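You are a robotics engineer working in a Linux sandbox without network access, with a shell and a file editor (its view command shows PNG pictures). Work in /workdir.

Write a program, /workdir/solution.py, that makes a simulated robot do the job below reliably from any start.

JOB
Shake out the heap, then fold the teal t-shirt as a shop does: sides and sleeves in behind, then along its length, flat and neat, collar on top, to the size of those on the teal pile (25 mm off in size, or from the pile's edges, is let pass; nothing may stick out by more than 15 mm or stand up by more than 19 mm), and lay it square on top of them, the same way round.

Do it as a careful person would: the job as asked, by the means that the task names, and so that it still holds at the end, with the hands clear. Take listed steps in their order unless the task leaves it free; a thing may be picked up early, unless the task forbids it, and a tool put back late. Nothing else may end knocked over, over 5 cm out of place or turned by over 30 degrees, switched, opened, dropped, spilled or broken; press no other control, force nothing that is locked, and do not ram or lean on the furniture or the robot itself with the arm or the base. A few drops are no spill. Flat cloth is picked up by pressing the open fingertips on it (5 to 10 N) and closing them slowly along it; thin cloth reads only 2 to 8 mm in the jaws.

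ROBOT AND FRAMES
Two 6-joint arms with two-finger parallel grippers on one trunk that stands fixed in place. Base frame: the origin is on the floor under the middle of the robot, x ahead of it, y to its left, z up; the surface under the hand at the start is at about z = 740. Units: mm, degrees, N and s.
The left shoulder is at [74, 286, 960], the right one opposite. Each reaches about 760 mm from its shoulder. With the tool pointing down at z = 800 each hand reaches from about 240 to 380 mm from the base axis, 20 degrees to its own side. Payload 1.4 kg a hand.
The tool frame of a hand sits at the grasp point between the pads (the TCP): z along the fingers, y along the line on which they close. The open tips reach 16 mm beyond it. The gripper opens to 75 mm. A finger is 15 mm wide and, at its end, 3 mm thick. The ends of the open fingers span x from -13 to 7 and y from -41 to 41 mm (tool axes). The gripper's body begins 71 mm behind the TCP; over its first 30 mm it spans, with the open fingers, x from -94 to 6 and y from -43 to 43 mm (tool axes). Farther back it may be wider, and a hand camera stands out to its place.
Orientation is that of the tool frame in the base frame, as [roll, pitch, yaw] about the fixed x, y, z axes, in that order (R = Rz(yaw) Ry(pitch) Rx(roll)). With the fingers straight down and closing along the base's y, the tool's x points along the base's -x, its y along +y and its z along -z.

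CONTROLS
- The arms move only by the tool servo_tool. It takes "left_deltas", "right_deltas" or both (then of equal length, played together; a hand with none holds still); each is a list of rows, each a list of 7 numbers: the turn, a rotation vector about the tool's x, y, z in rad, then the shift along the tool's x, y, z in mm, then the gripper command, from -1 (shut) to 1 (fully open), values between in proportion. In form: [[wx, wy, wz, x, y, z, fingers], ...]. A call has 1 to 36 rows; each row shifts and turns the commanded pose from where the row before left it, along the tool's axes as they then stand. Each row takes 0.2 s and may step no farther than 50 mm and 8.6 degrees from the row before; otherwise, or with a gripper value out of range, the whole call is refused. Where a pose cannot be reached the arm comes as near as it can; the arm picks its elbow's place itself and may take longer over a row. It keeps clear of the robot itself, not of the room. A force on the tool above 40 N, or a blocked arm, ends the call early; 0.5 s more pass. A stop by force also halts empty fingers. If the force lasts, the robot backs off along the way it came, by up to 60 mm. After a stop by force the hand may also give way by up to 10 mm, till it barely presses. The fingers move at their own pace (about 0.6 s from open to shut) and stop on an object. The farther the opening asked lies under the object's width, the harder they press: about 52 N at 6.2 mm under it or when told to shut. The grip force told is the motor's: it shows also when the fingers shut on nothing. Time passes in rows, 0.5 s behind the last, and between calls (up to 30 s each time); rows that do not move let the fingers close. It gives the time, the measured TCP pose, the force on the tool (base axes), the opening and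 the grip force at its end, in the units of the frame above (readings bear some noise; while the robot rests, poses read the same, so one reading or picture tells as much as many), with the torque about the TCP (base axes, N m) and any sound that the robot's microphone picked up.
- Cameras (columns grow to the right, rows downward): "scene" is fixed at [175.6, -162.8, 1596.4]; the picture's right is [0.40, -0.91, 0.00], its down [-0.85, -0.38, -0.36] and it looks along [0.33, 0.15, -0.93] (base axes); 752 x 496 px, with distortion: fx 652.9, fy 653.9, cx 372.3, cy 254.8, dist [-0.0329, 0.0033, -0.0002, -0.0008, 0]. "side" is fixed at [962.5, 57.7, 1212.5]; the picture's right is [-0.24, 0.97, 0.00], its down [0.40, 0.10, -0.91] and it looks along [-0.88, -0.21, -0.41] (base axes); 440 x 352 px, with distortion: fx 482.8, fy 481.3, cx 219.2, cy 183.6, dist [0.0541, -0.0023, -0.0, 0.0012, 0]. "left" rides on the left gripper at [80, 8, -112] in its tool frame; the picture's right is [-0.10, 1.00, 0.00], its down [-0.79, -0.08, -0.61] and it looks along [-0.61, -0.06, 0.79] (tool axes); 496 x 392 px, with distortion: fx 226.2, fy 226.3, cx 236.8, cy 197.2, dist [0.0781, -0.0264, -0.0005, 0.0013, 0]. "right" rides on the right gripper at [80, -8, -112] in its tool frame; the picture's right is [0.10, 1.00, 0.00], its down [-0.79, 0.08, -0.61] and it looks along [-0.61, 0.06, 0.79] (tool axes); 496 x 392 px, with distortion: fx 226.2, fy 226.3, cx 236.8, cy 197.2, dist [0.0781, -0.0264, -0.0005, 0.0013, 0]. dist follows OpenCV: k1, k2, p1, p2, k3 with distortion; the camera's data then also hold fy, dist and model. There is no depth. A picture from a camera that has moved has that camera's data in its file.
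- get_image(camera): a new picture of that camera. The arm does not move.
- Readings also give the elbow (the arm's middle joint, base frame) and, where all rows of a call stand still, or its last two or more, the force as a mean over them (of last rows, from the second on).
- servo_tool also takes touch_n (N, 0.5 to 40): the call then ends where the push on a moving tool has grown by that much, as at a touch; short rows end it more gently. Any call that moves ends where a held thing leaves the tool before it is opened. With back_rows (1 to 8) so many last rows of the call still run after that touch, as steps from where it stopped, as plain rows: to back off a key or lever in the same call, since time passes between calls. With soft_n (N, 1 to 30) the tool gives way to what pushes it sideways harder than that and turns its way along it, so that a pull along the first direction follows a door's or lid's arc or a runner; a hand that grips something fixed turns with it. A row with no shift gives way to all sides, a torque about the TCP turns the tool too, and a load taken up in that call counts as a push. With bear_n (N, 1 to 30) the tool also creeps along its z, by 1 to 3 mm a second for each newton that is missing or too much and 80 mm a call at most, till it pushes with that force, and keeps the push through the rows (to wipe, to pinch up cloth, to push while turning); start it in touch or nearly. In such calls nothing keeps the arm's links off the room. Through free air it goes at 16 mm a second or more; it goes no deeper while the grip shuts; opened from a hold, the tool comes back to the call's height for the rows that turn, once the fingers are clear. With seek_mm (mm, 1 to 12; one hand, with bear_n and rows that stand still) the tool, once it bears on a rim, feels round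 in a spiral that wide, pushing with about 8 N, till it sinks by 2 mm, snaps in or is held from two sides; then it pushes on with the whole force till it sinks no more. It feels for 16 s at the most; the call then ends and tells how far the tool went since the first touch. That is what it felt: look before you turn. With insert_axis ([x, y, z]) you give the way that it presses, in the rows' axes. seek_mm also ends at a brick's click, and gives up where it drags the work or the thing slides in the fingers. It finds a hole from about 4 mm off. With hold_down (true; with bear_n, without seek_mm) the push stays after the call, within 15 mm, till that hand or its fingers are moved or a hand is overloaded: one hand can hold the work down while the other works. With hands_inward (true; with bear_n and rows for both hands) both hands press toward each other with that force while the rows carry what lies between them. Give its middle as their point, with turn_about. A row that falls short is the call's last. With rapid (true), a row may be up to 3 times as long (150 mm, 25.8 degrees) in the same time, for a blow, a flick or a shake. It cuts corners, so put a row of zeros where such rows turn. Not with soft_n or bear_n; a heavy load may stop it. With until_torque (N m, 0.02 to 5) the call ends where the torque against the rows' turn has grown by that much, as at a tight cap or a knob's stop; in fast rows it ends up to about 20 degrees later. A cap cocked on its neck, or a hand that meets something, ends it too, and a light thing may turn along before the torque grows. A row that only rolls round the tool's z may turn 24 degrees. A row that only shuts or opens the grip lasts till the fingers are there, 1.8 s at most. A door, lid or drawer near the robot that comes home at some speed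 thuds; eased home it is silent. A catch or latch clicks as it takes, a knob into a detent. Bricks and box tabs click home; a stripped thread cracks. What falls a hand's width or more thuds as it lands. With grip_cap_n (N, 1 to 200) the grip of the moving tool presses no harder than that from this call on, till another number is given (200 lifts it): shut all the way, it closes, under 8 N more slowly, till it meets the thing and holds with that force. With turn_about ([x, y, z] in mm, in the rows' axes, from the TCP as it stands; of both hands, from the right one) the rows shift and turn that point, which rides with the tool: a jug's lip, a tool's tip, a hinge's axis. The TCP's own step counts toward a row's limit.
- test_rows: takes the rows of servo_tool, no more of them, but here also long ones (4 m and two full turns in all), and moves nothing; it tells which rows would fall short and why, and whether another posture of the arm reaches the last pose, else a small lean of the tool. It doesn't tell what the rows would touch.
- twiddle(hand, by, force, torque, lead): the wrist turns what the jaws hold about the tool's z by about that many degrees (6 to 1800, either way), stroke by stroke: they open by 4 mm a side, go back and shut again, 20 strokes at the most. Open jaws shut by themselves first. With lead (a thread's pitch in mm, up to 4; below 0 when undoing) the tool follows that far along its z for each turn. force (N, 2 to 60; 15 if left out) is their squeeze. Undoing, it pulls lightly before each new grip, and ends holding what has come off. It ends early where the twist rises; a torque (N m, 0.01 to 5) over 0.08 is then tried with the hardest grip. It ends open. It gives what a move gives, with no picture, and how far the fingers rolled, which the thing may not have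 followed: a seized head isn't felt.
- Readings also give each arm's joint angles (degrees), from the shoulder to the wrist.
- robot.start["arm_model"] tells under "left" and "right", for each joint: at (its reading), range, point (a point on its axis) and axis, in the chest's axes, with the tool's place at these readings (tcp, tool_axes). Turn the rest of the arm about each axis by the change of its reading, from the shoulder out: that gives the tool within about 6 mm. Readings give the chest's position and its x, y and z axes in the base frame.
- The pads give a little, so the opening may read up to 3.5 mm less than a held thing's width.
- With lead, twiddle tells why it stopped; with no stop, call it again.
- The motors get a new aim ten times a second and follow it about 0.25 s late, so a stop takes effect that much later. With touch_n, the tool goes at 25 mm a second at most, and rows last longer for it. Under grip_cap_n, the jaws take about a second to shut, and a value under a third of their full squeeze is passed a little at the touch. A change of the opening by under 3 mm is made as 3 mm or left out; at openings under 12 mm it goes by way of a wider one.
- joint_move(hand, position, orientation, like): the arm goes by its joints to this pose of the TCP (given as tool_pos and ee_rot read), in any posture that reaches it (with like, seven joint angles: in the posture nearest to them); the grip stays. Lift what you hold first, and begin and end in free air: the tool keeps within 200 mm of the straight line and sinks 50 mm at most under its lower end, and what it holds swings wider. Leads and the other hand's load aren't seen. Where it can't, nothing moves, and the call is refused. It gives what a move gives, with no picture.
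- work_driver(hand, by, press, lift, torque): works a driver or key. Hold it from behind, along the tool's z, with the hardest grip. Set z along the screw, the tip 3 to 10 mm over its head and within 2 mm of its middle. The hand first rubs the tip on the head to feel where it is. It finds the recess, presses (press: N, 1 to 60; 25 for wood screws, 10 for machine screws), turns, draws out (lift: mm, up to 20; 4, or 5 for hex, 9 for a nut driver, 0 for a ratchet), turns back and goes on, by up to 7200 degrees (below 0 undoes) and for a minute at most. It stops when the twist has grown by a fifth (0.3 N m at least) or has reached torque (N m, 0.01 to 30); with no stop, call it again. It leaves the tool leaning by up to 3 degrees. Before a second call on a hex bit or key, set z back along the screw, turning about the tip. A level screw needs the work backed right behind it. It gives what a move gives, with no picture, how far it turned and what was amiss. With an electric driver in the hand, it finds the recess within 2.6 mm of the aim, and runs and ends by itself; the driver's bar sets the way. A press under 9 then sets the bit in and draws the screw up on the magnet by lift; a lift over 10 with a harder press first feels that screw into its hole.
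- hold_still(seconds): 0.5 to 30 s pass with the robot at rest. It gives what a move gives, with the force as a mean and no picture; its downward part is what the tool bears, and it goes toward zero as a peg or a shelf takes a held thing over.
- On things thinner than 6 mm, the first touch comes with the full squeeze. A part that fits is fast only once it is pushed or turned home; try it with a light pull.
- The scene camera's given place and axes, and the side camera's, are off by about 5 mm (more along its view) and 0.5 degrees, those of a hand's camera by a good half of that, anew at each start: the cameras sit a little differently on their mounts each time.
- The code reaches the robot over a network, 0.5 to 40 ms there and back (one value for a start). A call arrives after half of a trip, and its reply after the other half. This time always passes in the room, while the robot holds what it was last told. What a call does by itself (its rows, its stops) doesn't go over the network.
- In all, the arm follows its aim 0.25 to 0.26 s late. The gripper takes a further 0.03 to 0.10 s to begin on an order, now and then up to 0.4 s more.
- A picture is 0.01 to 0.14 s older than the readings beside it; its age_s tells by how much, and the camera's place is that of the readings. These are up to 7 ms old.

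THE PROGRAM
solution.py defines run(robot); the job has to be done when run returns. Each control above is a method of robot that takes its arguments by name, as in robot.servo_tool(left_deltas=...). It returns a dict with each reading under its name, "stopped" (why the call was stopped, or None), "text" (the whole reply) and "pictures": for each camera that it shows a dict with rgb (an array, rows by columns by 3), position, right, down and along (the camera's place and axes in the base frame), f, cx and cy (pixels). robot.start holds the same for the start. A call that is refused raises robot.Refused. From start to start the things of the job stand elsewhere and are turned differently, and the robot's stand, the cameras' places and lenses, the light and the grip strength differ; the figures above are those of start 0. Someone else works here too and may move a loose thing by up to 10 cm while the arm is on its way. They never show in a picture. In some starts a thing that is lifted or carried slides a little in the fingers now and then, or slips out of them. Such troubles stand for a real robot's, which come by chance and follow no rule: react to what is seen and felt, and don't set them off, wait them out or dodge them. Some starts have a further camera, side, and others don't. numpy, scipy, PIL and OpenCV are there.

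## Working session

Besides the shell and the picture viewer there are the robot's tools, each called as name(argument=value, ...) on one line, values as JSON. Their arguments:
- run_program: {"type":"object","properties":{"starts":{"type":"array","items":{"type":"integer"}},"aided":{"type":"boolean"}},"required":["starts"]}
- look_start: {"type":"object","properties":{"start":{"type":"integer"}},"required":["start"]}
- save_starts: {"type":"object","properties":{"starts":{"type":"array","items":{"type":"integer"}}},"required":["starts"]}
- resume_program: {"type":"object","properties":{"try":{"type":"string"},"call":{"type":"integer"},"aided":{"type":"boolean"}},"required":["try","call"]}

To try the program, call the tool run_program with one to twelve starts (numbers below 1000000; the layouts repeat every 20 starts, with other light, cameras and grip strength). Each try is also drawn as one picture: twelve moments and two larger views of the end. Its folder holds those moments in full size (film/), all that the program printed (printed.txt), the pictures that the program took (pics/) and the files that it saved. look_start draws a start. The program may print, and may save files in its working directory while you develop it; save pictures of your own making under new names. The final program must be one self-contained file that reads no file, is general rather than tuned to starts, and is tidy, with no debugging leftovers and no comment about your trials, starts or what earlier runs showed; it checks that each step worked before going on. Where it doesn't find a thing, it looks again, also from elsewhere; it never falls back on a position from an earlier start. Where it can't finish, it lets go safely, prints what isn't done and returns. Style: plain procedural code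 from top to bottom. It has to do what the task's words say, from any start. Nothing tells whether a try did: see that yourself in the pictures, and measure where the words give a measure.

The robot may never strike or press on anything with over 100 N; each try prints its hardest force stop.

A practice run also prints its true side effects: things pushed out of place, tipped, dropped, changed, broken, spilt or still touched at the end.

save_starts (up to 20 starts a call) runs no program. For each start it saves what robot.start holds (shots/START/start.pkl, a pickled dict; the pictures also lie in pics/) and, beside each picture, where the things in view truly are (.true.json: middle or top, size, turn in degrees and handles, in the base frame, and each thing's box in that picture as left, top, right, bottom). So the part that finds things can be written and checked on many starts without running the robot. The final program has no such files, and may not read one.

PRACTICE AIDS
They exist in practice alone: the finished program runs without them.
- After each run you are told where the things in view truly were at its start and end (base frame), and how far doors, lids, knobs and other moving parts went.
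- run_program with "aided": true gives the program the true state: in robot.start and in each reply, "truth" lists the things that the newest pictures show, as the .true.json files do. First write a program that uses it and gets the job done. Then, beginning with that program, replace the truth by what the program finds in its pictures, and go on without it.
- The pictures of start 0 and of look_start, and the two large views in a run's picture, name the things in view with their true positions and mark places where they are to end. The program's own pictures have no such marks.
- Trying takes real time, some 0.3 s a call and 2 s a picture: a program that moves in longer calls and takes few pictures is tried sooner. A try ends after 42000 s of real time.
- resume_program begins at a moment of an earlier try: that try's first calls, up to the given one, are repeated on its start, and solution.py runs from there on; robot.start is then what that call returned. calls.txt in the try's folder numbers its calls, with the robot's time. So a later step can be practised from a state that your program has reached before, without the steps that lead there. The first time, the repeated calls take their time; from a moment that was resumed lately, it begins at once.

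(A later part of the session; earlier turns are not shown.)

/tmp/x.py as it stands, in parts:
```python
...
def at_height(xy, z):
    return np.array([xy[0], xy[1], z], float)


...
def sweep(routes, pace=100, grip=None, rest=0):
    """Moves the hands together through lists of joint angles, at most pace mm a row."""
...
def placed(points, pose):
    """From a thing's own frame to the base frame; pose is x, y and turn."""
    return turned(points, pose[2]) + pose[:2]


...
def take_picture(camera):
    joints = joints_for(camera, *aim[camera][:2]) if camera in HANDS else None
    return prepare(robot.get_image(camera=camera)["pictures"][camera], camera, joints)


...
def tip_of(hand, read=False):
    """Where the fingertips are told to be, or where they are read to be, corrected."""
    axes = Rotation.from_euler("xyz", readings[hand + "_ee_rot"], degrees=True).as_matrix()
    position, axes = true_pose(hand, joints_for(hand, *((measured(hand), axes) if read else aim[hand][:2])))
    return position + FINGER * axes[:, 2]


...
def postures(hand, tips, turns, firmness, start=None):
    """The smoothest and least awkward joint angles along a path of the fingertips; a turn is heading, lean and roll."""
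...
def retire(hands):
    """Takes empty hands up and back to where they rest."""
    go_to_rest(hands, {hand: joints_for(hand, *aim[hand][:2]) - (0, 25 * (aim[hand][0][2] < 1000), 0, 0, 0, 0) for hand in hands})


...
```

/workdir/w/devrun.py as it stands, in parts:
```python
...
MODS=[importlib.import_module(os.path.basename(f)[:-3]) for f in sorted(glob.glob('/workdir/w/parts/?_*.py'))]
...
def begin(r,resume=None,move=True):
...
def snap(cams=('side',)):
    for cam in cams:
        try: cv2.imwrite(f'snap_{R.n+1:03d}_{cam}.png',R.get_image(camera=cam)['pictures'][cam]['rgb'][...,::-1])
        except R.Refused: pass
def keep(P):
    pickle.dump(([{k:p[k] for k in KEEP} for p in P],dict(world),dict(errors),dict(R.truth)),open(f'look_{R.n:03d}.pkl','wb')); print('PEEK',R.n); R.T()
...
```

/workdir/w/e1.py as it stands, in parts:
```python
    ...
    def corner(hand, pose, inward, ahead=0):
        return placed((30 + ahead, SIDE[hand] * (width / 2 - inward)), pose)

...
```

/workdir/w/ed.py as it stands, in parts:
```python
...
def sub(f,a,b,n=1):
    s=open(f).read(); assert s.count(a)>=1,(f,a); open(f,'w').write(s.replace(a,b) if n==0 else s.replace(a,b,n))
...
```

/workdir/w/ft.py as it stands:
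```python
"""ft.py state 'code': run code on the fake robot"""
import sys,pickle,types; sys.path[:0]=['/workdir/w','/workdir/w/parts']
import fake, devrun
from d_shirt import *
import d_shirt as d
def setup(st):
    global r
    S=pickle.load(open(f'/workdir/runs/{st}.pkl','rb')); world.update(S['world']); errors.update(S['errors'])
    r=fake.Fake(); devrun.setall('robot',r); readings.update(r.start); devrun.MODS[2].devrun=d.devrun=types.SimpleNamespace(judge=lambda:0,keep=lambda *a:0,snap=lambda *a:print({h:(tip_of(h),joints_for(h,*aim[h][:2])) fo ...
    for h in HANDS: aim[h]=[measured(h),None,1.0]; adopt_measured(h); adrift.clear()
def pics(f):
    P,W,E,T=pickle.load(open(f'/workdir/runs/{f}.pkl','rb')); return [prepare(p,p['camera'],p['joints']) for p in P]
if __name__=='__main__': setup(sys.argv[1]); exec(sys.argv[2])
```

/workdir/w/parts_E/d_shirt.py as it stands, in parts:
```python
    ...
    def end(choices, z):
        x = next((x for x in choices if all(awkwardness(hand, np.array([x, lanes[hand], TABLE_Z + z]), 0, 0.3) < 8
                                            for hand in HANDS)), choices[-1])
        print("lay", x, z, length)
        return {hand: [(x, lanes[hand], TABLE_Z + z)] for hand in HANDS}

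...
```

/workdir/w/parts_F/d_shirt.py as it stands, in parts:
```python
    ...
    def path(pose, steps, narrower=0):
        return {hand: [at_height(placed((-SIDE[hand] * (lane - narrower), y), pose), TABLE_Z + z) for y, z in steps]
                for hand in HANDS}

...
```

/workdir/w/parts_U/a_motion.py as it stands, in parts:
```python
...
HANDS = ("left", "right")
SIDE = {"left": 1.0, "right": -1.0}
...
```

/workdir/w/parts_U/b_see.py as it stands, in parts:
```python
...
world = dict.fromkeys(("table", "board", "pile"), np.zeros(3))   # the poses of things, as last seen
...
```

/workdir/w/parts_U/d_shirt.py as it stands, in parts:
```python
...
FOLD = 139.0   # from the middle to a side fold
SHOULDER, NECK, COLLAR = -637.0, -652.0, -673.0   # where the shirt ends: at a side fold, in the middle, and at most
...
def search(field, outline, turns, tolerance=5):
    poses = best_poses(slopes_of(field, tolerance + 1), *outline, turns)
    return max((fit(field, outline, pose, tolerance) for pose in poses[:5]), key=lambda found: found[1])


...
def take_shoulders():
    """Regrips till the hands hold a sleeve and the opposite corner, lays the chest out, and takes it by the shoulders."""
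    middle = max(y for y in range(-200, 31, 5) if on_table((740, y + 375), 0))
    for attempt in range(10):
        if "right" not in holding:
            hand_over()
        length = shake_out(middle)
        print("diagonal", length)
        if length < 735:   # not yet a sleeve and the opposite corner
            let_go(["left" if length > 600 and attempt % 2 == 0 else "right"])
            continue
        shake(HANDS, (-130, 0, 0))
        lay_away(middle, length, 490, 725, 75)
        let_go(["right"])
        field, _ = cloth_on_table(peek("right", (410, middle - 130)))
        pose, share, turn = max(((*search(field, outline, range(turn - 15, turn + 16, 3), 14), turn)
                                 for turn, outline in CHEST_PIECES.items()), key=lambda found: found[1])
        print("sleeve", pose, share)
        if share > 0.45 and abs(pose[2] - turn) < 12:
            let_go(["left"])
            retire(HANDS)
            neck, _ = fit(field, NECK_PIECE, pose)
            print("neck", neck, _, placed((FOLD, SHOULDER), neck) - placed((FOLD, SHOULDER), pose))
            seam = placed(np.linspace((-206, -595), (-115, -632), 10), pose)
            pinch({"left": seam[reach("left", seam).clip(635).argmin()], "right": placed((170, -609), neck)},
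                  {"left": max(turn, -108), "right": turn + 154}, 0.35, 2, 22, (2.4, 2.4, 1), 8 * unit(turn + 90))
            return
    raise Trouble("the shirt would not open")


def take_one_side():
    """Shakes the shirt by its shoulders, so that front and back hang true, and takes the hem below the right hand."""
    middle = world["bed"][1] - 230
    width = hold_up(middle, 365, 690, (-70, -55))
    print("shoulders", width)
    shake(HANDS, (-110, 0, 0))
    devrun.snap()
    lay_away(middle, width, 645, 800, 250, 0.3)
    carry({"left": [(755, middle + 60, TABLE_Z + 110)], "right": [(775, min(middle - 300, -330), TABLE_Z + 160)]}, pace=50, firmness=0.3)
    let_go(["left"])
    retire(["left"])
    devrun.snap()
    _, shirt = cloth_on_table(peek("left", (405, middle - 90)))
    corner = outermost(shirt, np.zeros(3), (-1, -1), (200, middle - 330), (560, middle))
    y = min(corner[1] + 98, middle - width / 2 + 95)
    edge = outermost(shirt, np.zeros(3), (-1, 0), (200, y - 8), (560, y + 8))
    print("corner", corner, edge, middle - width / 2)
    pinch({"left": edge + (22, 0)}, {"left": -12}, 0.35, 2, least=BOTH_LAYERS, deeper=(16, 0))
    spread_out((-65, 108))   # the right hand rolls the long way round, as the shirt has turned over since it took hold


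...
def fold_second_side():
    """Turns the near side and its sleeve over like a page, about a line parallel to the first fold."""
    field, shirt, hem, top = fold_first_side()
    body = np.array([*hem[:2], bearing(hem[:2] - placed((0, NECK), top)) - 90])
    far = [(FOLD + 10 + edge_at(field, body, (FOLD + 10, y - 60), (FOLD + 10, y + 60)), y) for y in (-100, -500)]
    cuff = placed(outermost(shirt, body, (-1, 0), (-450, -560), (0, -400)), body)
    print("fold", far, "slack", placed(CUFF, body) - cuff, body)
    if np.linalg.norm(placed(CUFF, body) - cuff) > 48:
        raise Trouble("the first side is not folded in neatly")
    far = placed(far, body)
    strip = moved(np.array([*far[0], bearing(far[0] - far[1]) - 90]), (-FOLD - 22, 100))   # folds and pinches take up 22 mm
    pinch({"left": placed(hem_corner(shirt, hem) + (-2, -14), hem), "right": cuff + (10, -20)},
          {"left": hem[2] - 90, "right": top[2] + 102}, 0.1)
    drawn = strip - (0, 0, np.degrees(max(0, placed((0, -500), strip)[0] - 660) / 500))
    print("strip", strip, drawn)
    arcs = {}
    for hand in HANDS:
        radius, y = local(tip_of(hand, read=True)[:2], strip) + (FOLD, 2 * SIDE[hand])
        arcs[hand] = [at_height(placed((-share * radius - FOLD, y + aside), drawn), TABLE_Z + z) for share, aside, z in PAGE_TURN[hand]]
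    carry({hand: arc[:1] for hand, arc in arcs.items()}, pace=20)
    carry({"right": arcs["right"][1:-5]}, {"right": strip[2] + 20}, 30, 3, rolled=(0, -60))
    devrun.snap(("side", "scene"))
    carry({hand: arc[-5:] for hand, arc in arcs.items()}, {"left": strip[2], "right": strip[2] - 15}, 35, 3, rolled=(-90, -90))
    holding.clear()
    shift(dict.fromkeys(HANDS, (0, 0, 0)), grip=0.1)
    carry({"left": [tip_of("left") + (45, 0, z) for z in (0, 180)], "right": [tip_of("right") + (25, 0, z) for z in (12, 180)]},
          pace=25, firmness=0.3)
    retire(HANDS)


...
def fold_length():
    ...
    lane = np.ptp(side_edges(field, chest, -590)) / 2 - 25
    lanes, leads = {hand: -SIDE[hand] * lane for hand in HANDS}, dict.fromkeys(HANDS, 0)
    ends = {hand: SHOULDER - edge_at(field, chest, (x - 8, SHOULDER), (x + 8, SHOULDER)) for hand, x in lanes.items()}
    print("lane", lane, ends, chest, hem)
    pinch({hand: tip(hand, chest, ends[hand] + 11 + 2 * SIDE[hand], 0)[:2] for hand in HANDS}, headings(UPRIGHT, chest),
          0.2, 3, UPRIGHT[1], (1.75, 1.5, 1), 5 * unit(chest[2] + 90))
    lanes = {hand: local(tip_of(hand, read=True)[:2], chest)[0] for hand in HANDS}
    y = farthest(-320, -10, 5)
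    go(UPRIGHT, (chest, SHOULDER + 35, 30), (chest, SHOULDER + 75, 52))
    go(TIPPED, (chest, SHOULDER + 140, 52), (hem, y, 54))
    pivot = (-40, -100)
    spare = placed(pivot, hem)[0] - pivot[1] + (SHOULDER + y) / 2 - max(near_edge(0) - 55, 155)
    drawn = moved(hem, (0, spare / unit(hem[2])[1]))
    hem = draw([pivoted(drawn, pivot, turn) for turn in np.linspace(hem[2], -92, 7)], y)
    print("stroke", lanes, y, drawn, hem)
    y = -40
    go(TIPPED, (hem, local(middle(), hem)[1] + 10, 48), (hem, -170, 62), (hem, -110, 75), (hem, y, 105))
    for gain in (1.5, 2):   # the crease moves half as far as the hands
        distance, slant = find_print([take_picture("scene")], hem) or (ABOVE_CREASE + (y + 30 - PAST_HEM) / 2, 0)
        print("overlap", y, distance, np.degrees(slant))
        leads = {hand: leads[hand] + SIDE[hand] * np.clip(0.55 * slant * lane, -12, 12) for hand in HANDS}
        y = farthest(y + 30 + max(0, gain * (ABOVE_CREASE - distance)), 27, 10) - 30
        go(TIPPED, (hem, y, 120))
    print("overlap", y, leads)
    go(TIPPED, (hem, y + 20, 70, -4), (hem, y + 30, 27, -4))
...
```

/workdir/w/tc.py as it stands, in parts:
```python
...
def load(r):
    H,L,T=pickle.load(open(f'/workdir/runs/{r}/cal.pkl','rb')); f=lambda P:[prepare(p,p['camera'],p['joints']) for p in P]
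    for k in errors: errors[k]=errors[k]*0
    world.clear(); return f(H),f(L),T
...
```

View /workdir/w/o.png

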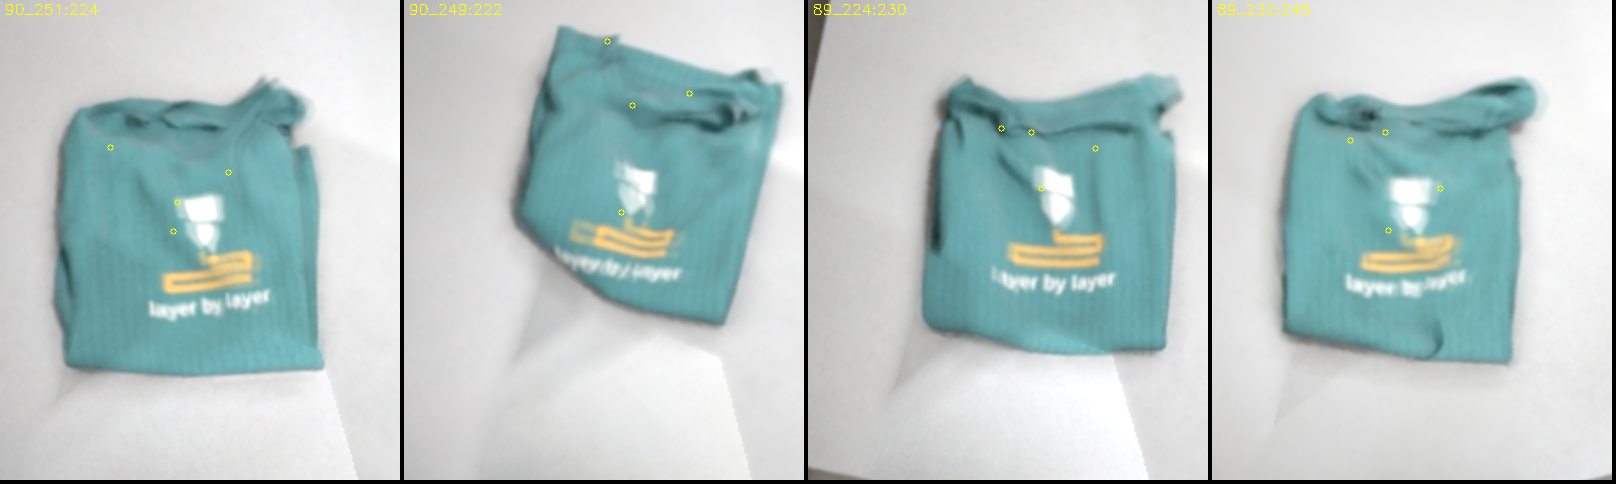

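```bash
cd /workdir/w && cat > /tmp/q3.py <<'E'
import sys,pickle,re,glob; sys.path[:0]=['/workdir/w','/workdir/w/parts']
from d_shirt import *
np.set_printoptions(precision=0,suppress=True,linewidth=220)
for d in sorted(glob.glob('/workdir/runs/08[03458-9]_*')+glob.glob('/workdir/runs/09*')):
    L=open(d+'/log.txt').read()
    m=re.search(r'MARK swing_round (\d+)',L); m2=re.search(r'MARK fold_length (\d+)',L)
    if not(m and m2): continue
    print(d[-12:],re.findall(r'overlap -40 ([\d.]+) ([-\d.]{1,4})',L)[:1],re.findall(r'follow .*',L)[:1])
    out=[]
    for n in range(int(m[1])+10,int(m2[1])):
        try: S=pickle.load(open(f'{d}/st/{n}.pkl','rb'))
        except: continue
        errors.update(S['errors']); readings.update(S['readings']); aim.update(S['aim'])
        if len(S['holding'])==2 and len(out)<6: out.append('%d: %.0f/%.0f'%(n,*[tip_of(h,True)[2]-740 for h in HANDS]))
    print('   ',' '.join(out))
    seg=L[m.end():m2.start()]
    for t in re.findall(r'    T .*',seg)[:9]: print('     ',t[6:])
E
python3 /tmp/q3.py
```

```text
080_start156 [] ['follow [681.   33.7 -90. ] [683.5  39.5 -86.8] 0.9710144927536232']
    159: 8/3 162: 50/56 165: 58/60 168: 14/20 171: 8/8 173: 14/13
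      [[695, 309, 751], [786, 233, 746], [399, -104, 758], [467, -114, 773]] neck [378, -240, 742] open 0.54 top 777.0
      [[695, 309, 751], [786, 233, 746], [399, -104, 758], [467, -114, 773]] neck [378, -240, 742] open 0.54 top 777.0
      [[697, 309, 751], [786, 233, 746], [402, -109, 759], [475, -120, 770]] neck [431, -211, 785] open 0.5 top 815.0
      [[697, 309, 751], [786, 233, 746], [484, 1, 758], [521, -69, 753]] neck [579, -11, 808] open 0.38 top 827.0
      [[697, 309, 751], [786, 233, 746], [486, 2, 757], [525, -65, 754]] neck [588, -4, 781] open 0.38 top 795.0
      [[663, 87, 751], [658, -31, 746], [291, 58, 757], [260, -14, 753]] neck [342, -13, 775] open 0.36 top 795.0
      [[663, 87, 751], [658, -31, 746], [291, 60, 756], [260, -12, 753]] neck [341, -12, 773] open 0.37 top 795.0
      [[663, 87, 751], [658, -31, 746], [291, 60, 756], [260, -12, 753]] neck [341, -12, 773] open 0.37 top 795.0
      [[664, 86, 751], [659, -31, 746], [440, 70, 757], [394, 21, 747]] neck [477, -2, 800] open 0.31 top 812.0
083_start165 [] ['follow [684.7  22.4 -90. ] [689.2  39.3 -88. ] 0.7222222222222222']
    161: 15/7 164: 50/59 167: 61/59 170: 20/18 173: 14/12 175: 22/18
      [[647, 305, 750], [738, 221, 746], [393, -198, 749], [464, -143, 751]] neck [376, -275, 742] open 0.55 top 787.0
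      [[647, 305, 750], [738, 221, 746], [393, -198, 749], [464, -143, 751]] neck [376, -275, 742] open 0.55 top 787.0
      [[648, 306, 750], [738, 220, 746], [420, -164, 788], [464, -144, 751]] neck [425, -217, 792] open 0.48 top 823.0
      [[647, 306, 750], [738, 220, 746], [527, 12, 765], [515, -61, 757]] neck [544, -33, 801] open 0.38 top 823.0
      [[647, 306, 749], [738, 220, 746], [528, 18, 750], [519, -61, 754]] neck [554, -25, 777] open 0.37 top 792.0
      [[676, 118, 751], [659, -5, 746], [375, 44, 748], [303, 7, 758]] neck [343, 6, 780] open 0.36 top 794.0
      [[676, 118, 751], [659, -5, 746], [374, 47, 748], [302, 9, 758]] neck [342, 8, 780] open 0.36 top 796.0
      [[676, 118, 751], [659, -5, 746], [374, 47, 748], [302, 9, 758]] neck [342, 8, 780] open 0.36 top 796.0
      [[677, 117, 751], [659, -5, 746], [517, 52, 770], [399, 41, 747]] neck [486, 17, 798] open 0.31 top 831.0
083_start177 [] ['follow [682.6  39.1 -90. ] [685.   37.  -90.5] 0.9552238805970149']
    162: 9/7 165: 53/59 168: 62/57 171: 14/15 174: 10/11 176: 16/17
      [[713, 301, 751], [843, 216, 744], [408, -103, 757], [473, -85, 751]] neck [358, -210, 742] open 0.55 top 785.0
      [[713, 301, 751], [843, 216, 744], [408, -103, 757], [473, -85, 751]] neck [358, -210, 742] open 0.55 top 785.0
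      [[714, 301, 751], [843, 215, 744], [410, -105, 759], [473, -87, 751]] neck [420, -168, 800] open 0.49 top 823.0
      [[714, 301, 751], [843, 215, 744], [499, -15, 758], [507, -53, 767]] neck [574, 9, 800] open 0.4 top 826.0
      [[714, 301, 751], [843, 215, 744], [503, -14, 755], [514, -49, 768]] neck [584, 21, 767] open 0.39 top 787.0
      [[660, 83, 752], [669, -74, 744], [280, 46, 756], [257, 17, 768]] neck [353, 15, 771] open 0.38 top 792.0
      [[660, 83, 752], [669, -74, 744], [279, 47, 756], [256, 17, 768]] neck [353, 16, 771] open 0.38 top 793.0
      [[660, 83, 752], [669, -74, 744], [279, 47, 756], [256, 17, 768]] neck [353, 16, 771] open 0.38 top 793.0
      [[661, 83, 752], [670, -74, 744], [421, 50, 754], [379, 27, 755]] neck [497, 21, 809] open 0.33 top 831.0
084_start180 [('63.0', '0.0')] ['follow [693.8   7.1 -90. ] [700.4  -3.1 -91.7] 0.9594594594594594']
    163: 14/4 166: 52/60 169: 61/54 172: 20/18 175: 15/13 177: 25/20
      [[709, 270, 747], [787, 190, 746], [376, -155, 746], [456, -151, 761]] neck [348, -265, 742] open 0.54 top 786.0
      [[709, 270, 747], [787, 190, 746], [376, -155, 746], [456, -151, 761]] neck [348, -265, 742] open 0.54 top 786.0
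      [[709, 270, 747], [787, 190, 746], [383, -150, 758], [459, -150, 760]] neck [406, -211, 794] open 0.48 top 815.0
      [[709, 270, 747], [787, 190, 746], [502, -8, 759], [516, -86, 763]] neck [556, -33, 791] open 0.37 top 810.0
      [[709, 270, 747], [787, 190, 746], [508, -6, 757], [519, -85, 762]] neck [567, -27, 772] open 0.37 top 782.0
      [[688, 60, 750], [672, -54, 746], [341, 47, 758], [283, -12, 763]] neck [355, -10, 774] open 0.37 top 783.0
      [[688, 60, 750], [672, -54, 746], [340, 49, 758], [283, -10, 763]] neck [357, -8, 775] open 0.37 top 783.0
      [[688, 60, 750], [672, -54, 746], [340, 49, 758], [283, -10, 763]] neck [357, -8, 775] open 0.37 top 783.0
      [[695, 57, 750], [676, -55, 746], [631, 50, 787], [573, -3, 754]] neck [640, -10, 840] open 0.26 top 865.0
084_start199 [('73.0', '0.48')] ['follow [654.1  -3.7 -90. ] [658.3  22.5 -80.3] 0.5068493150684932']
    177: 9/2 180: 52/60 183: 62/61 186: 13/17 189: 12/9 191: 19/17
      [[728, 298, 750], [803, 224, 747], [401, -124, 745], [472, -127, 760]] neck [338, -221, 742] open 0.54 top 780.0
      [[728, 298, 750], [803, 224, 747], [401, -124, 745], [472, -127, 760]] neck [338, -221, 742] open 0.54 top 780.0
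      [[729, 298, 750], [803, 222, 747], [403, -129, 746], [471, -132, 760]] neck [391, -192, 792] open 0.48 top 819.0
      [[729, 298, 750], [803, 220, 752], [498, -7, 773], [519, -72, 763]] neck [552, 10, 807] open 0.39 top 825.0
      [[729, 298, 750], [803, 220, 754], [502, -4, 773], [521, -69, 762]] neck [561, 22, 779] open 0.38 top 795.0
      [[653, 44, 750], [644, -60, 754], [276, 12, 770], [238, -48, 763]] neck [326, -10, 785] open 0.35 top 801.0
      [[653, 44, 750], [644, -60, 754], [276, 12, 770], [239, -47, 763]] neck [325, -9, 784] open 0.36 top 804.0
      [[653, 44, 750], [644, -60, 754], [276, 12, 770], [239, -47, 763]] neck [325, -9, 784] open 0.36 top 804.0
      [[664, 41, 751], [652, -64, 756], [560, 44, 778], [509, -1, 761]] neck [575, 18, 837] open 0.26 top 870.0
085_start203 [('57.5', '3.51')] ['follow [650.7  -7.7 -90. ] [647.8  34.8 -76.1] 0.6486486486486487']
    161: 13/5 164: 55/61 167: 60/64 170: 18/19 173: 16/11 175: 26/17
      [[730, 313, 762], [793, 240, 747], [388, -107, 745], [475, -136, 762]] neck [347, -205, 742] open 0.54 top 783.0
      [[730, 313, 762], [793, 240, 747], [388, -107, 745], [475, -136, 762]] neck [347, -205, 742] open 0.54 top 783.0
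      [[733, 312, 762], [793, 239, 747], [389, -113, 746], [471, -143, 761]] neck [385, -183, 791] open 0.49 top 817.0
      [[733, 312, 762], [793, 239, 747], [522, 37, 771], [556, -37, 749]] neck [568, 25, 807] open 0.36 top 826.0
      [[733, 313, 762], [793, 239, 747], [527, 43, 767], [558, -35, 748]] neck [580, 33, 781] open 0.36 top 796.0
      [[632, 75, 762], [632, -19, 747], [299, 24, 771], [264, -55, 749]] neck [329, -17, 792] open 0.33 top 797.0
      [[632, 75, 762], [632, -19, 747], [298, 25, 772], [263, -54, 749]] neck [347, -17, 784] open 0.33 top 805.0
      [[632, 75, 762], [632, -19, 747], [298, 25, 772], [263, -54, 749]] neck [347, -17, 783] open 0.33 top 804.0
      [[656, 75, 761], [652, -20, 747], [562, 68, 792], [519, 18, 750]] neck [581, 21, 846] open 0.25 top 872.0
085_start213 [('100.0', '9.13')] ['follow [646.9  10.4 -90. ] [653.   30.3 -86.2] 0.9436619718309859']
    294: 12/3 297: 54/59 300: 63/61 303: 18/18 306: 13/13 308: 21/20
      [[683, 311, 767], [796, 252, 755], [382, -77, 745], [424, -72, 771]] neck [337, -190, 742] open 0.54 top 788.0
      [[683, 311, 767], [796, 252, 755], [382, -77, 745], [424, -72, 771]] neck [337, -190, 742] open 0.54 top 788.0
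      [[686, 311, 767], [798, 247, 756], [379, -81, 745], [424, -72, 773]] neck [390, -142, 796] open 0.48 top 835.0
      [[686, 311, 767], [798, 247, 756], [487, 46, 776], [489, -1, 757]] neck [547, 44, 805] open 0.38 top 833.0
      [[687, 310, 767], [798, 247, 755], [491, 50, 770], [491, 1, 756]] neck [558, 55, 776] open 0.38 top 800.0
      [[604, 90, 766], [634, -33, 756], [278, 57, 772], [242, 23, 756]] neck [332, 17, 785] open 0.36 top 805.0
      [[604, 90, 766], [634, -33, 756], [277, 58, 772], [242, 24, 756]] neck [334, 18, 787] open 0.36 top 809.0
      [[604, 90, 766], [634, -33, 756], [277, 58, 772], [242, 24, 756]] neck [334, 18, 786] open 0.36 top 809.0
      [[619, 91, 766], [645, -35, 755], [561, 85, 767], [464, 89, 755]] neck [584, 36, 844] open 0.27 top 869.0
089_start224 [('83.0', '2.03')] ['follow [666.8 -39.8 -90. ] [690.  -48.2 -90. ] 0.9305555555555556']
    190: 14/4 193: 48/55 196: 56/54 199: 16/15 202: 12/7 204: 17/11
      [[708, 260, 760], [789, 177, 746], [401, -191, 758], [464, -163, 760]] neck [372, -282, 742] open 0.56 top 794.0
      [[708, 260, 760], [789, 177, 746], [401, -191, 758], [464, -163, 760]] neck [372, -282, 742] open 0.56 top 794.0
      [[709, 261, 759], [789, 176, 746], [414, -185, 769], [467, -168, 759]] neck [425, -238, 791] open 0.5 top 817.0
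      [[710, 262, 760], [790, 176, 746], [545, -28, 752], [537, -75, 754]] neck [574, -62, 794] open 0.36 top 814.0
      [[710, 262, 760], [790, 176, 746], [551, -30, 747], [543, -76, 752]] neck [585, -57, 777] open 0.35 top 790.0
      [[673, 17, 759], [656, -102, 746], [327, -34, 749], [285, -61, 753]] neck [325, -73, 779] open 0.37 top 792.0
      [[673, 17, 759], [655, -102, 746], [326, -33, 749], [284, -60, 753]] neck [326, -72, 780] open 0.37 top 793.0
      [[673, 17, 759], [655, -102, 746], [326, -33, 749], [284, -60, 753]] neck [326, -72, 780] open 0.37 top 793.0
      [[689, 9, 759], [665, -108, 746], [641, -30, 777], [580, -41, 752]] neck [614, -74, 841] open 0.26 top 868.0
089_start232 [('81.5', '7.84')] ['follow [664.6  27.  -90. ] [676.6   5.5 -95.6] 0.9315068493150684']
    205: 19/2 208: 48/55 211: 57/52 214: 19/15 217: 19/9 219: 24/11
      [[665, 346, 756], [741, 240, 746], [386, -130, 748], [487, -106, 757]] neck [370, -217, 742] open 0.55 top 778.0
      [[665, 346, 756], [741, 240, 746], [386, -130, 748], [487, -106, 757]] neck [370, -217, 742] open 0.55 top 778.0
      [[665, 346, 756], [741, 239, 746], [409, -114, 766], [492, -108, 756]] neck [430, -171, 782] open 0.48 top 827.0
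      [[669, 347, 754], [741, 239, 746], [552, 62, 762], [559, -16, 750]] neck [580, 21, 780] open 0.35 top 820.0
      [[670, 348, 754], [742, 240, 746], [562, 68, 754], [565, -15, 750]] neck [591, 30, 773] open 0.35 top 791.0
      [[662, 80, 751], [601, -33, 746], [354, 43, 756], [283, -4, 754]] neck [328, 2, 777] open 0.34 top 794.0
      [[662, 80, 751], [601, -33, 746], [353, 46, 756], [282, -2, 754]] neck [329, 4, 777] open 0.35 top 794.0
      [[662, 80, 751], [601, -33, 746], [353, 46, 756], [282, -2, 754]] neck [329, 4, 777] open 0.35 top 794.0
      [[675, 76, 751], [610, -36, 746], [637, 32, 791], [525, 32, 749]] neck [610, -3, 827] open 0.24 top 875.0
090_start249 [('23.0', '8.39')] ['follow [653.8   7.9 -90. ] [690.  -52.  -99.2] 0.6753246753246753']
    182: 16/2 185: 46/55 188: 56/56 191: 15/12 194: 8/8 196: 11/11
      [[688, 325, 767], [758, 232, 746], [388, -167, 747], [492, -157, 759]] neck [364, -252, 742] open 0.55 top 784.0
      [[688, 325, 767], [758, 232, 746], [388, -167, 747], [492, -157, 759]] neck [364, -252, 742] open 0.55 top 784.0
      [[686, 322, 767], [754, 229, 746], [397, -159, 766], [493, -160, 760]] neck [414, -231, 777] open 0.5 top 819.0
      [[692, 323, 744], [756, 229, 746], [524, 20, 789], [551, -62, 753]] neck [564, -25, 812] open 0.34 top 826.0
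      [[692, 325, 742], [757, 231, 746], [534, 25, 779], [558, -62, 753]] neck [577, -11, 790] open 0.33 top 804.0
      [[710, 36, 751], [654, -74, 746], [334, 41, 784], [290, -40, 756]] neck [330, -14, 791] open 0.35 top 803.0
      [[710, 37, 751], [654, -74, 746], [334, 40, 785], [290, -41, 756]] neck [330, -14, 792] open 0.35 top 805.0
      [[710, 37, 751], [654, -74, 746], [334, 40, 785], [290, -41, 756]] neck [330, -14, 792] open 0.35 top 805.0
      [[798, -1, 751], [732, -105, 746], [627, 11, 805], [514, -11, 766]] neck [613, -55, 839] open 0.28 top 871.0
090_start251 [('75.0', '9.26')] ['follow [659.   12.1 -90. ] [669.5  24.9 -86.9] 1.0']
    184: 10/4 187: 49/55 190: 57/57 193: 12/12 196: 11/9 198: 16/14
      [[665, 343, 751], [768, 235, 746], [393, -159, 749], [482, -109, 764]] neck [380, -242, 742] open 0.57 top 784.0
      [[665, 343, 751], [768, 235, 746], [393, -159, 749], [482, -109, 764]] neck [380, -242, 742] open 0.57 top 784.0
      [[667, 344, 751], [768, 235, 746], [429, -130, 772], [486, -113, 763]] neck [435, -193, 780] open 0.51 top 821.0
      [[667, 344, 751], [768, 235, 746], [519, -31, 760], [523, -67, 757]] neck [579, 2, 809] open 0.4 top 821.0
      [[667, 344, 751], [768, 235, 746], [525, -29, 760], [530, -64, 757]] neck [593, 14, 781] open 0.39 top 791.0
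      [[654, 116, 751], [629, -30, 746], [260, 9, 760], [236, -16, 757]] neck [333, -18, 782] open 0.39 top 787.0
      [[655, 116, 751], [629, -30, 746], [261, 10, 760], [236, -14, 757]] neck [336, -16, 783] open 0.39 top 787.0
      [[655, 116, 751], [629, -30, 746], [261, 10, 760], [236, -14, 757]] neck [336, -16, 783] open 0.39 top 787.0
      [[661, 115, 750], [632, -31, 746], [553, 32, 755], [509, 23, 752]] neck [598, 2, 846] open 0.28 top 869.0
```

```bash
cd /workdir/w && cat > /tmp/e.py <<'E'
from ed import *
sub(D,'(-FOLD - 22, 100))   # folds and pinches take up 22 mm','(-FOLD - 15, 100))   # folds and pinches take up 15 mm')
sub(D,'y = min(corner[1] + 98, middle - width / 2 + 95)','y = min(corner[1] + 92, middle - width / 2 + 90)')
sub(D,'placed((170, -609), neck)','placed((175, -607), neck)')
sub(D,'(chest, SHOULDER + 75, 52))','(chest, SHOULDER + 75, 58))')
sub(D,'(chest, SHOULDER + 140, 52), (hem, y, 54))','(chest, SHOULDER + 140, 62), (hem, y, 62))')
sub(D,'+ 10, 48), (hem, -170, 62), (hem, -110, 75), (hem, y, 105))','+ 10, 54), (hem, -170, 70), (hem, -110, 85), (hem, y, 108))')
E
PYTHONPATH=. python3 /tmp/e.py; diff parts_S/d_shirt.py parts_S2/d_shirt.py | head -120; diff parts_R/d_shirt.py parts_S/d_shirt.py | head -100
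```

```text
224c224
<         if length < 722:   # not yet a sleeve and the opposite corner
---
>         if length < 735:   # not yet a sleeve and the opposite corner
241c241
<                   {"left": max(turn, -108), "right": turn + 154}, 0.35, 2, 22)
---
>                   {"left": max(turn, -108), "right": turn + 154}, 0.35, 2, 22, (2.4, 2.4, 1), 8 * unit(turn + 90))
379c379,381
<     leftward = max(0, -150 - placed((-FOLD, SHOULDER), poses[-1])[1])   # the left hand cannot reach under the right arm
---
>     # The hem is to stay on the table, but the left hand cannot reach under the right arm.
>     room = TABLE_SIZE[1] / 2 - local(placed((-FOLD, 0), poses[-1]), world["table"])[1]
>     leftward = max(min(room, 0), -150 - placed((-FOLD, SHOULDER), poses[-1])[1])
418,419c420,421
<     def tip(hand, pose, y, z):
<         return at_height(placed((lanes[hand], y + leads[hand]), pose), TABLE_Z + z)
---
>     def tip(hand, pose, y, z, outward=0):
>         return at_height(placed((lanes[hand] - outward * SIDE[hand], y + leads[hand]), pose), TABLE_Z + z)
441c443
<         go(UPRIGHT, *[(pose, y, -9) for pose in poses])
---
>         go(UPRIGHT, *[(pose, y, -9, 2.5 * step) for step, pose in enumerate(poses)])   # leaning wrists give way inward
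454,455c456,458
<     print("lane", lane, ends, chest, hem, np.ptp(side_edges(field, hem, -50)))
<     pinch({hand: tip(hand, chest, ends[hand] + 9, 0)[:2] for hand in HANDS}, headings(UPRIGHT, chest), 0.2, 3, UPRIGHT[1])
---
>     print("lane", lane, ends, chest, hem)
>     pinch({hand: tip(hand, chest, ends[hand] + 11 + 2 * SIDE[hand], 0)[:2] for hand in HANDS}, headings(UPRIGHT, chest),
>           0.2, 3, UPRIGHT[1], (1.75, 1.5, 1), 5 * unit(chest[2] + 90))
474,475c477
<     lanes = {hand: x + 4 * SIDE[hand] for hand, x in lanes.items()}
<     go(TIPPED, (hem, y + 20, 70), (hem, y + 30, 27))
---
>     go(TIPPED, (hem, y + 20, 70, -4), (hem, y + 30, 27, -4))
```

```bash
cd /workdir && cat >> w/devrun.py <<'E'
def profile():
    ch=MODS[2]; P=[]
    try:
        for dx,dy,hd in ((-150,260,-55),(20,290,-85)):
            routes={}
            for h in HANDS:
                tip=at_height(placed((dx,dy*SIDE[h]),world['pile']),815)
                routes[h]=ch.postures(h,[tip+(0,0,120),tip],[(hd*SIDE[h],50,0)]*2,0.5)
            sweep(routes,grip=1,rest=1); P+=[take_picture(h) for h in HANDS]
    except Trouble as e: print('profile',e)
    ch.retire(HANDS); keep(P); snap(('side','scene'))
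E
cat > w/drv_full.py <<'E'
import sys; sys.path.insert(0,'/workdir/w')
import devrun, time, traceback
import d_shirt as d
T0=time.time(); so=d.shake_out; sn=devrun.snap; pf=d.pat_flat
def limited(m):
    assert time.time()-T0<45*60,'dev limit'
    return so(m)
def pat_flat():
    devrun.profile(); pf(); devrun.profile()
d.shake_out=limited; d.pat_flat=pat_flat; d.LEEWAY=50
devrun.snap=lambda cams=(): sn(cams)
def run(r):
    try:
        R=devrun.begin(r,move=False); d.run(R); print('END',time.strftime('%H:%M:%S'))
    except Exception: traceback.print_exc(file=sys.stdout)
    sys.stdout.flush()
E
cp w/drv_full.py solution.py; cat /tmp/t9.py; python3 w/ft.py 077_start130/st/116 "
import devrun as v
v.take_picture=lambda h:print(h,tip_of(h),stance(h),aim[h][0]+aim[h][1]@(80,0,-112)); v.keep=lambda P:0; v.snap=lambda c:0
world['pile']=np.array([405.,0,0]); v.profile()
"; python3 w/ft.py 077_start130/st/116 "$(cat /tmp/t7.py)" | cut -c1-200 | tail -20
```

```text
import glob,re,c_hands,sc
d.devrun.keep=lambda *a:0; d.devrun.judge=lambda:d.devrun.snap(); V=1
d.devrun.snap=lambda *a:V and print('   ',*[(tip_of(h),np.array(stance(h))) for h in HANDS])
def setw(f): W,E=pickle.load(open(f'runs/{f}.pkl','rb'))[1:3]; world.update(W); errors.update(E); holding.clear(); d.look=lambda *a:pics(f)
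for a,b in (('089_start224/look_274','089_start224/look_342'),('089_start232/look_289','089_start232/look_392'),('083_start165/look_240','083_start165/look_283')):
    setw(a); d.move_board=lambda g,*a:(print(g),setw(b)); stack(); print('pat'); pat_flat()
setw('089_start224/look_044'); find_board(d.look()); take_heap(); d.devrun.snap()
left [255. 260. 815.] (-94.99999999999999, 35.99999999999999) [268.9 396.  873.4]
right [ 255. -260.  815.] (85.0, 45.0) [ 243.7 -404.7  843.8]
left [425. 290. 815.] (-79.99999999999997, 51.00000000000002) [400.9 435.3 833.8]
right [ 425. -290.  815.] (80.0, 51.00000000000001) [ 400.5 -436.7  829.8]
overlap None
end [734.8 309.4 -34. ] 0.7176470588235294
lane 119.5 {'left': -634.0, 'right': -642.0} [767.6 285.7 -37.8] [752.9 296.5 -34.8]
    (array([320.1, -78.3, 798. ]), array([-42.8,  24. ])) (array([ 512.3, -227.6,  798. ]), array([117.2,  18. ]))
    (array([463.4, 108. , 802. ]), array([ 8.2, 39. ])) (array([663.2, -30.9, 802. ]), array([77.2, 42. ]))
    (array([463.4, 108. , 730. ]), array([13.2, 39. ])) (array([663.2, -30.9, 730. ]), array([77.2, 42. ]))
    (array([317.3, 163.6, 731. ]), array([-92.,  30.])) (array([ 307.8, -109.5,  731. ]), array([83., 30.]))
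follow [632.5  18.5 -90. ] [688.6  38.9 -87. ] 0.9459459459459459
stroke {'left': -130.17011569933518, 'right': 113.1491195993913} -320.0 [623.4 110.1 -34.8] [688.6  38.9 -86.7]
    (array([641.1, 166.5, 848. ]), array([-38.7,  39. ])) (array([655.2, -76.4, 848. ]), array([45.3, 39. ]))
overlap -40 96.5 -8.160307991257216
    (array([635.5, 166.2, 860. ]), array([-38.7,  39. ])) (array([668.3, -75.6, 860. ]), array([45.3, 39. ]))
overlap -36.25 96.5 -8.160307991257216
    (array([631.1, 165.9, 860. ]), array([-38.7,  39. ])) (array([682.6, -74.8, 860. ]), array([45.3, 39. ]))
overlap -31.25 {'left': -18.72166666666675, 'right': 18.72166666666675}
    (array([661.3, 163.7, 767. ]), array([-38.7,  39. ])) (array([712.3, -69.1, 767. ]), array([45.3, 39. ]))
overlap (96.5, -0.14242424242424306)
[(740, 0.3), (750, 0.6), (760, 1.2), (770, 2.0), (780, 2.9), (790, 4.3), (800, inf), (810, inf)]
[(740, 0.1), (750, 0.3), (760, 0.6), (770, 1.1), (780, 1.8), (790, 2.9), (800, 4.2), (810, inf)]
[(740, 0.0), (750, 0.2), (760, 0.4), (770, 0.8), (780, 1.3), (790, 2.1), (800, 3.1), (810, 4.7)]
```

run_program(starts=[243,254], aided=true)

```text
start 243: the program ran to its end; ended at 564 s after 487 calls; force stops 0; side effects: none; picture: runs/091_start243/film.png
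truly, at the start (base frame, mm): teal t-shirt middle [503.0, -74.0, 784.0], its own corners (two of the hem, then the upper outer ends) [[500.0, 20.0, 744.0], [521.0, -86.0, 742.0], [382.0, 13.0, 752.0], [566.0, -8.0, 741.0]], the middle of its top edge [465.0, -182.0, 745.0], 12% lying open
truly, at the end (base frame, mm): teal t-shirt middle [368.0, -465.0, 798.0], its own corners (two of the hem, then the upper outer ends) [[502.0, -371.0, 795.0], [446.0, -488.0, 793.0], [398.0, -473.0, 792.0], [351.0, -444.0, 794.0]], the middle of its top edge [569.0, -435.0, 789.0], 31% lying open; folded teal t-shirt middle [395.0, -465.0, 777.0], turned -86.0 degrees; folded teal t-shirt middle [401.0, -471.0, 758.0], turned -89.0 degrees; shirt board middle [403.0, -469.0, 744.0], turned -88.0 degrees
truly, parts that move: smoked cupboard door turns from 0 (shut) to 110 (open) degrees: 0 at the start, 0 to 0 on the way, 0 at the end

start 254: the program ran to its end; ended at 632 s after 544 calls; force stops 0; side effects: none; picture: runs/091_start254/film.png
truly, at the start (base frame, mm): teal t-shirt middle [478.0, 39.0, 784.0], its own corners (two of the hem, then the upper outer ends) [[506.0, -50.0, 744.0], [457.0, 46.0, 742.0], [618.0, -11.0, 752.0], [435.0, -41.0, 741.0]], the middle of its top edge [484.0, 153.0, 745.0], 12% lying open; folded teal t-shirt middle [510.0, -378.0, 777.0], turned -79.0 degrees
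truly, at the end (base frame, mm): teal t-shirt middle [477.0, -366.0, 796.0], its own corners (two of the hem, then the upper outer ends) [[577.0, -299.0, 794.0], [572.0, -402.0, 791.0], [567.0, -315.0, 799.0], [519.0, -372.0, 791.0]], the middle of its top edge [652.0, -318.0, 769.0], 28% lying open; folded teal t-shirt middle [446.0, -375.0, 776.0], turned -81.0 degrees; folded teal t-shirt middle [508.0, -372.0, 757.0], turned -78.0 degrees; shirt board middle [510.0, -370.0, 744.0], turned -77.0 degrees
```

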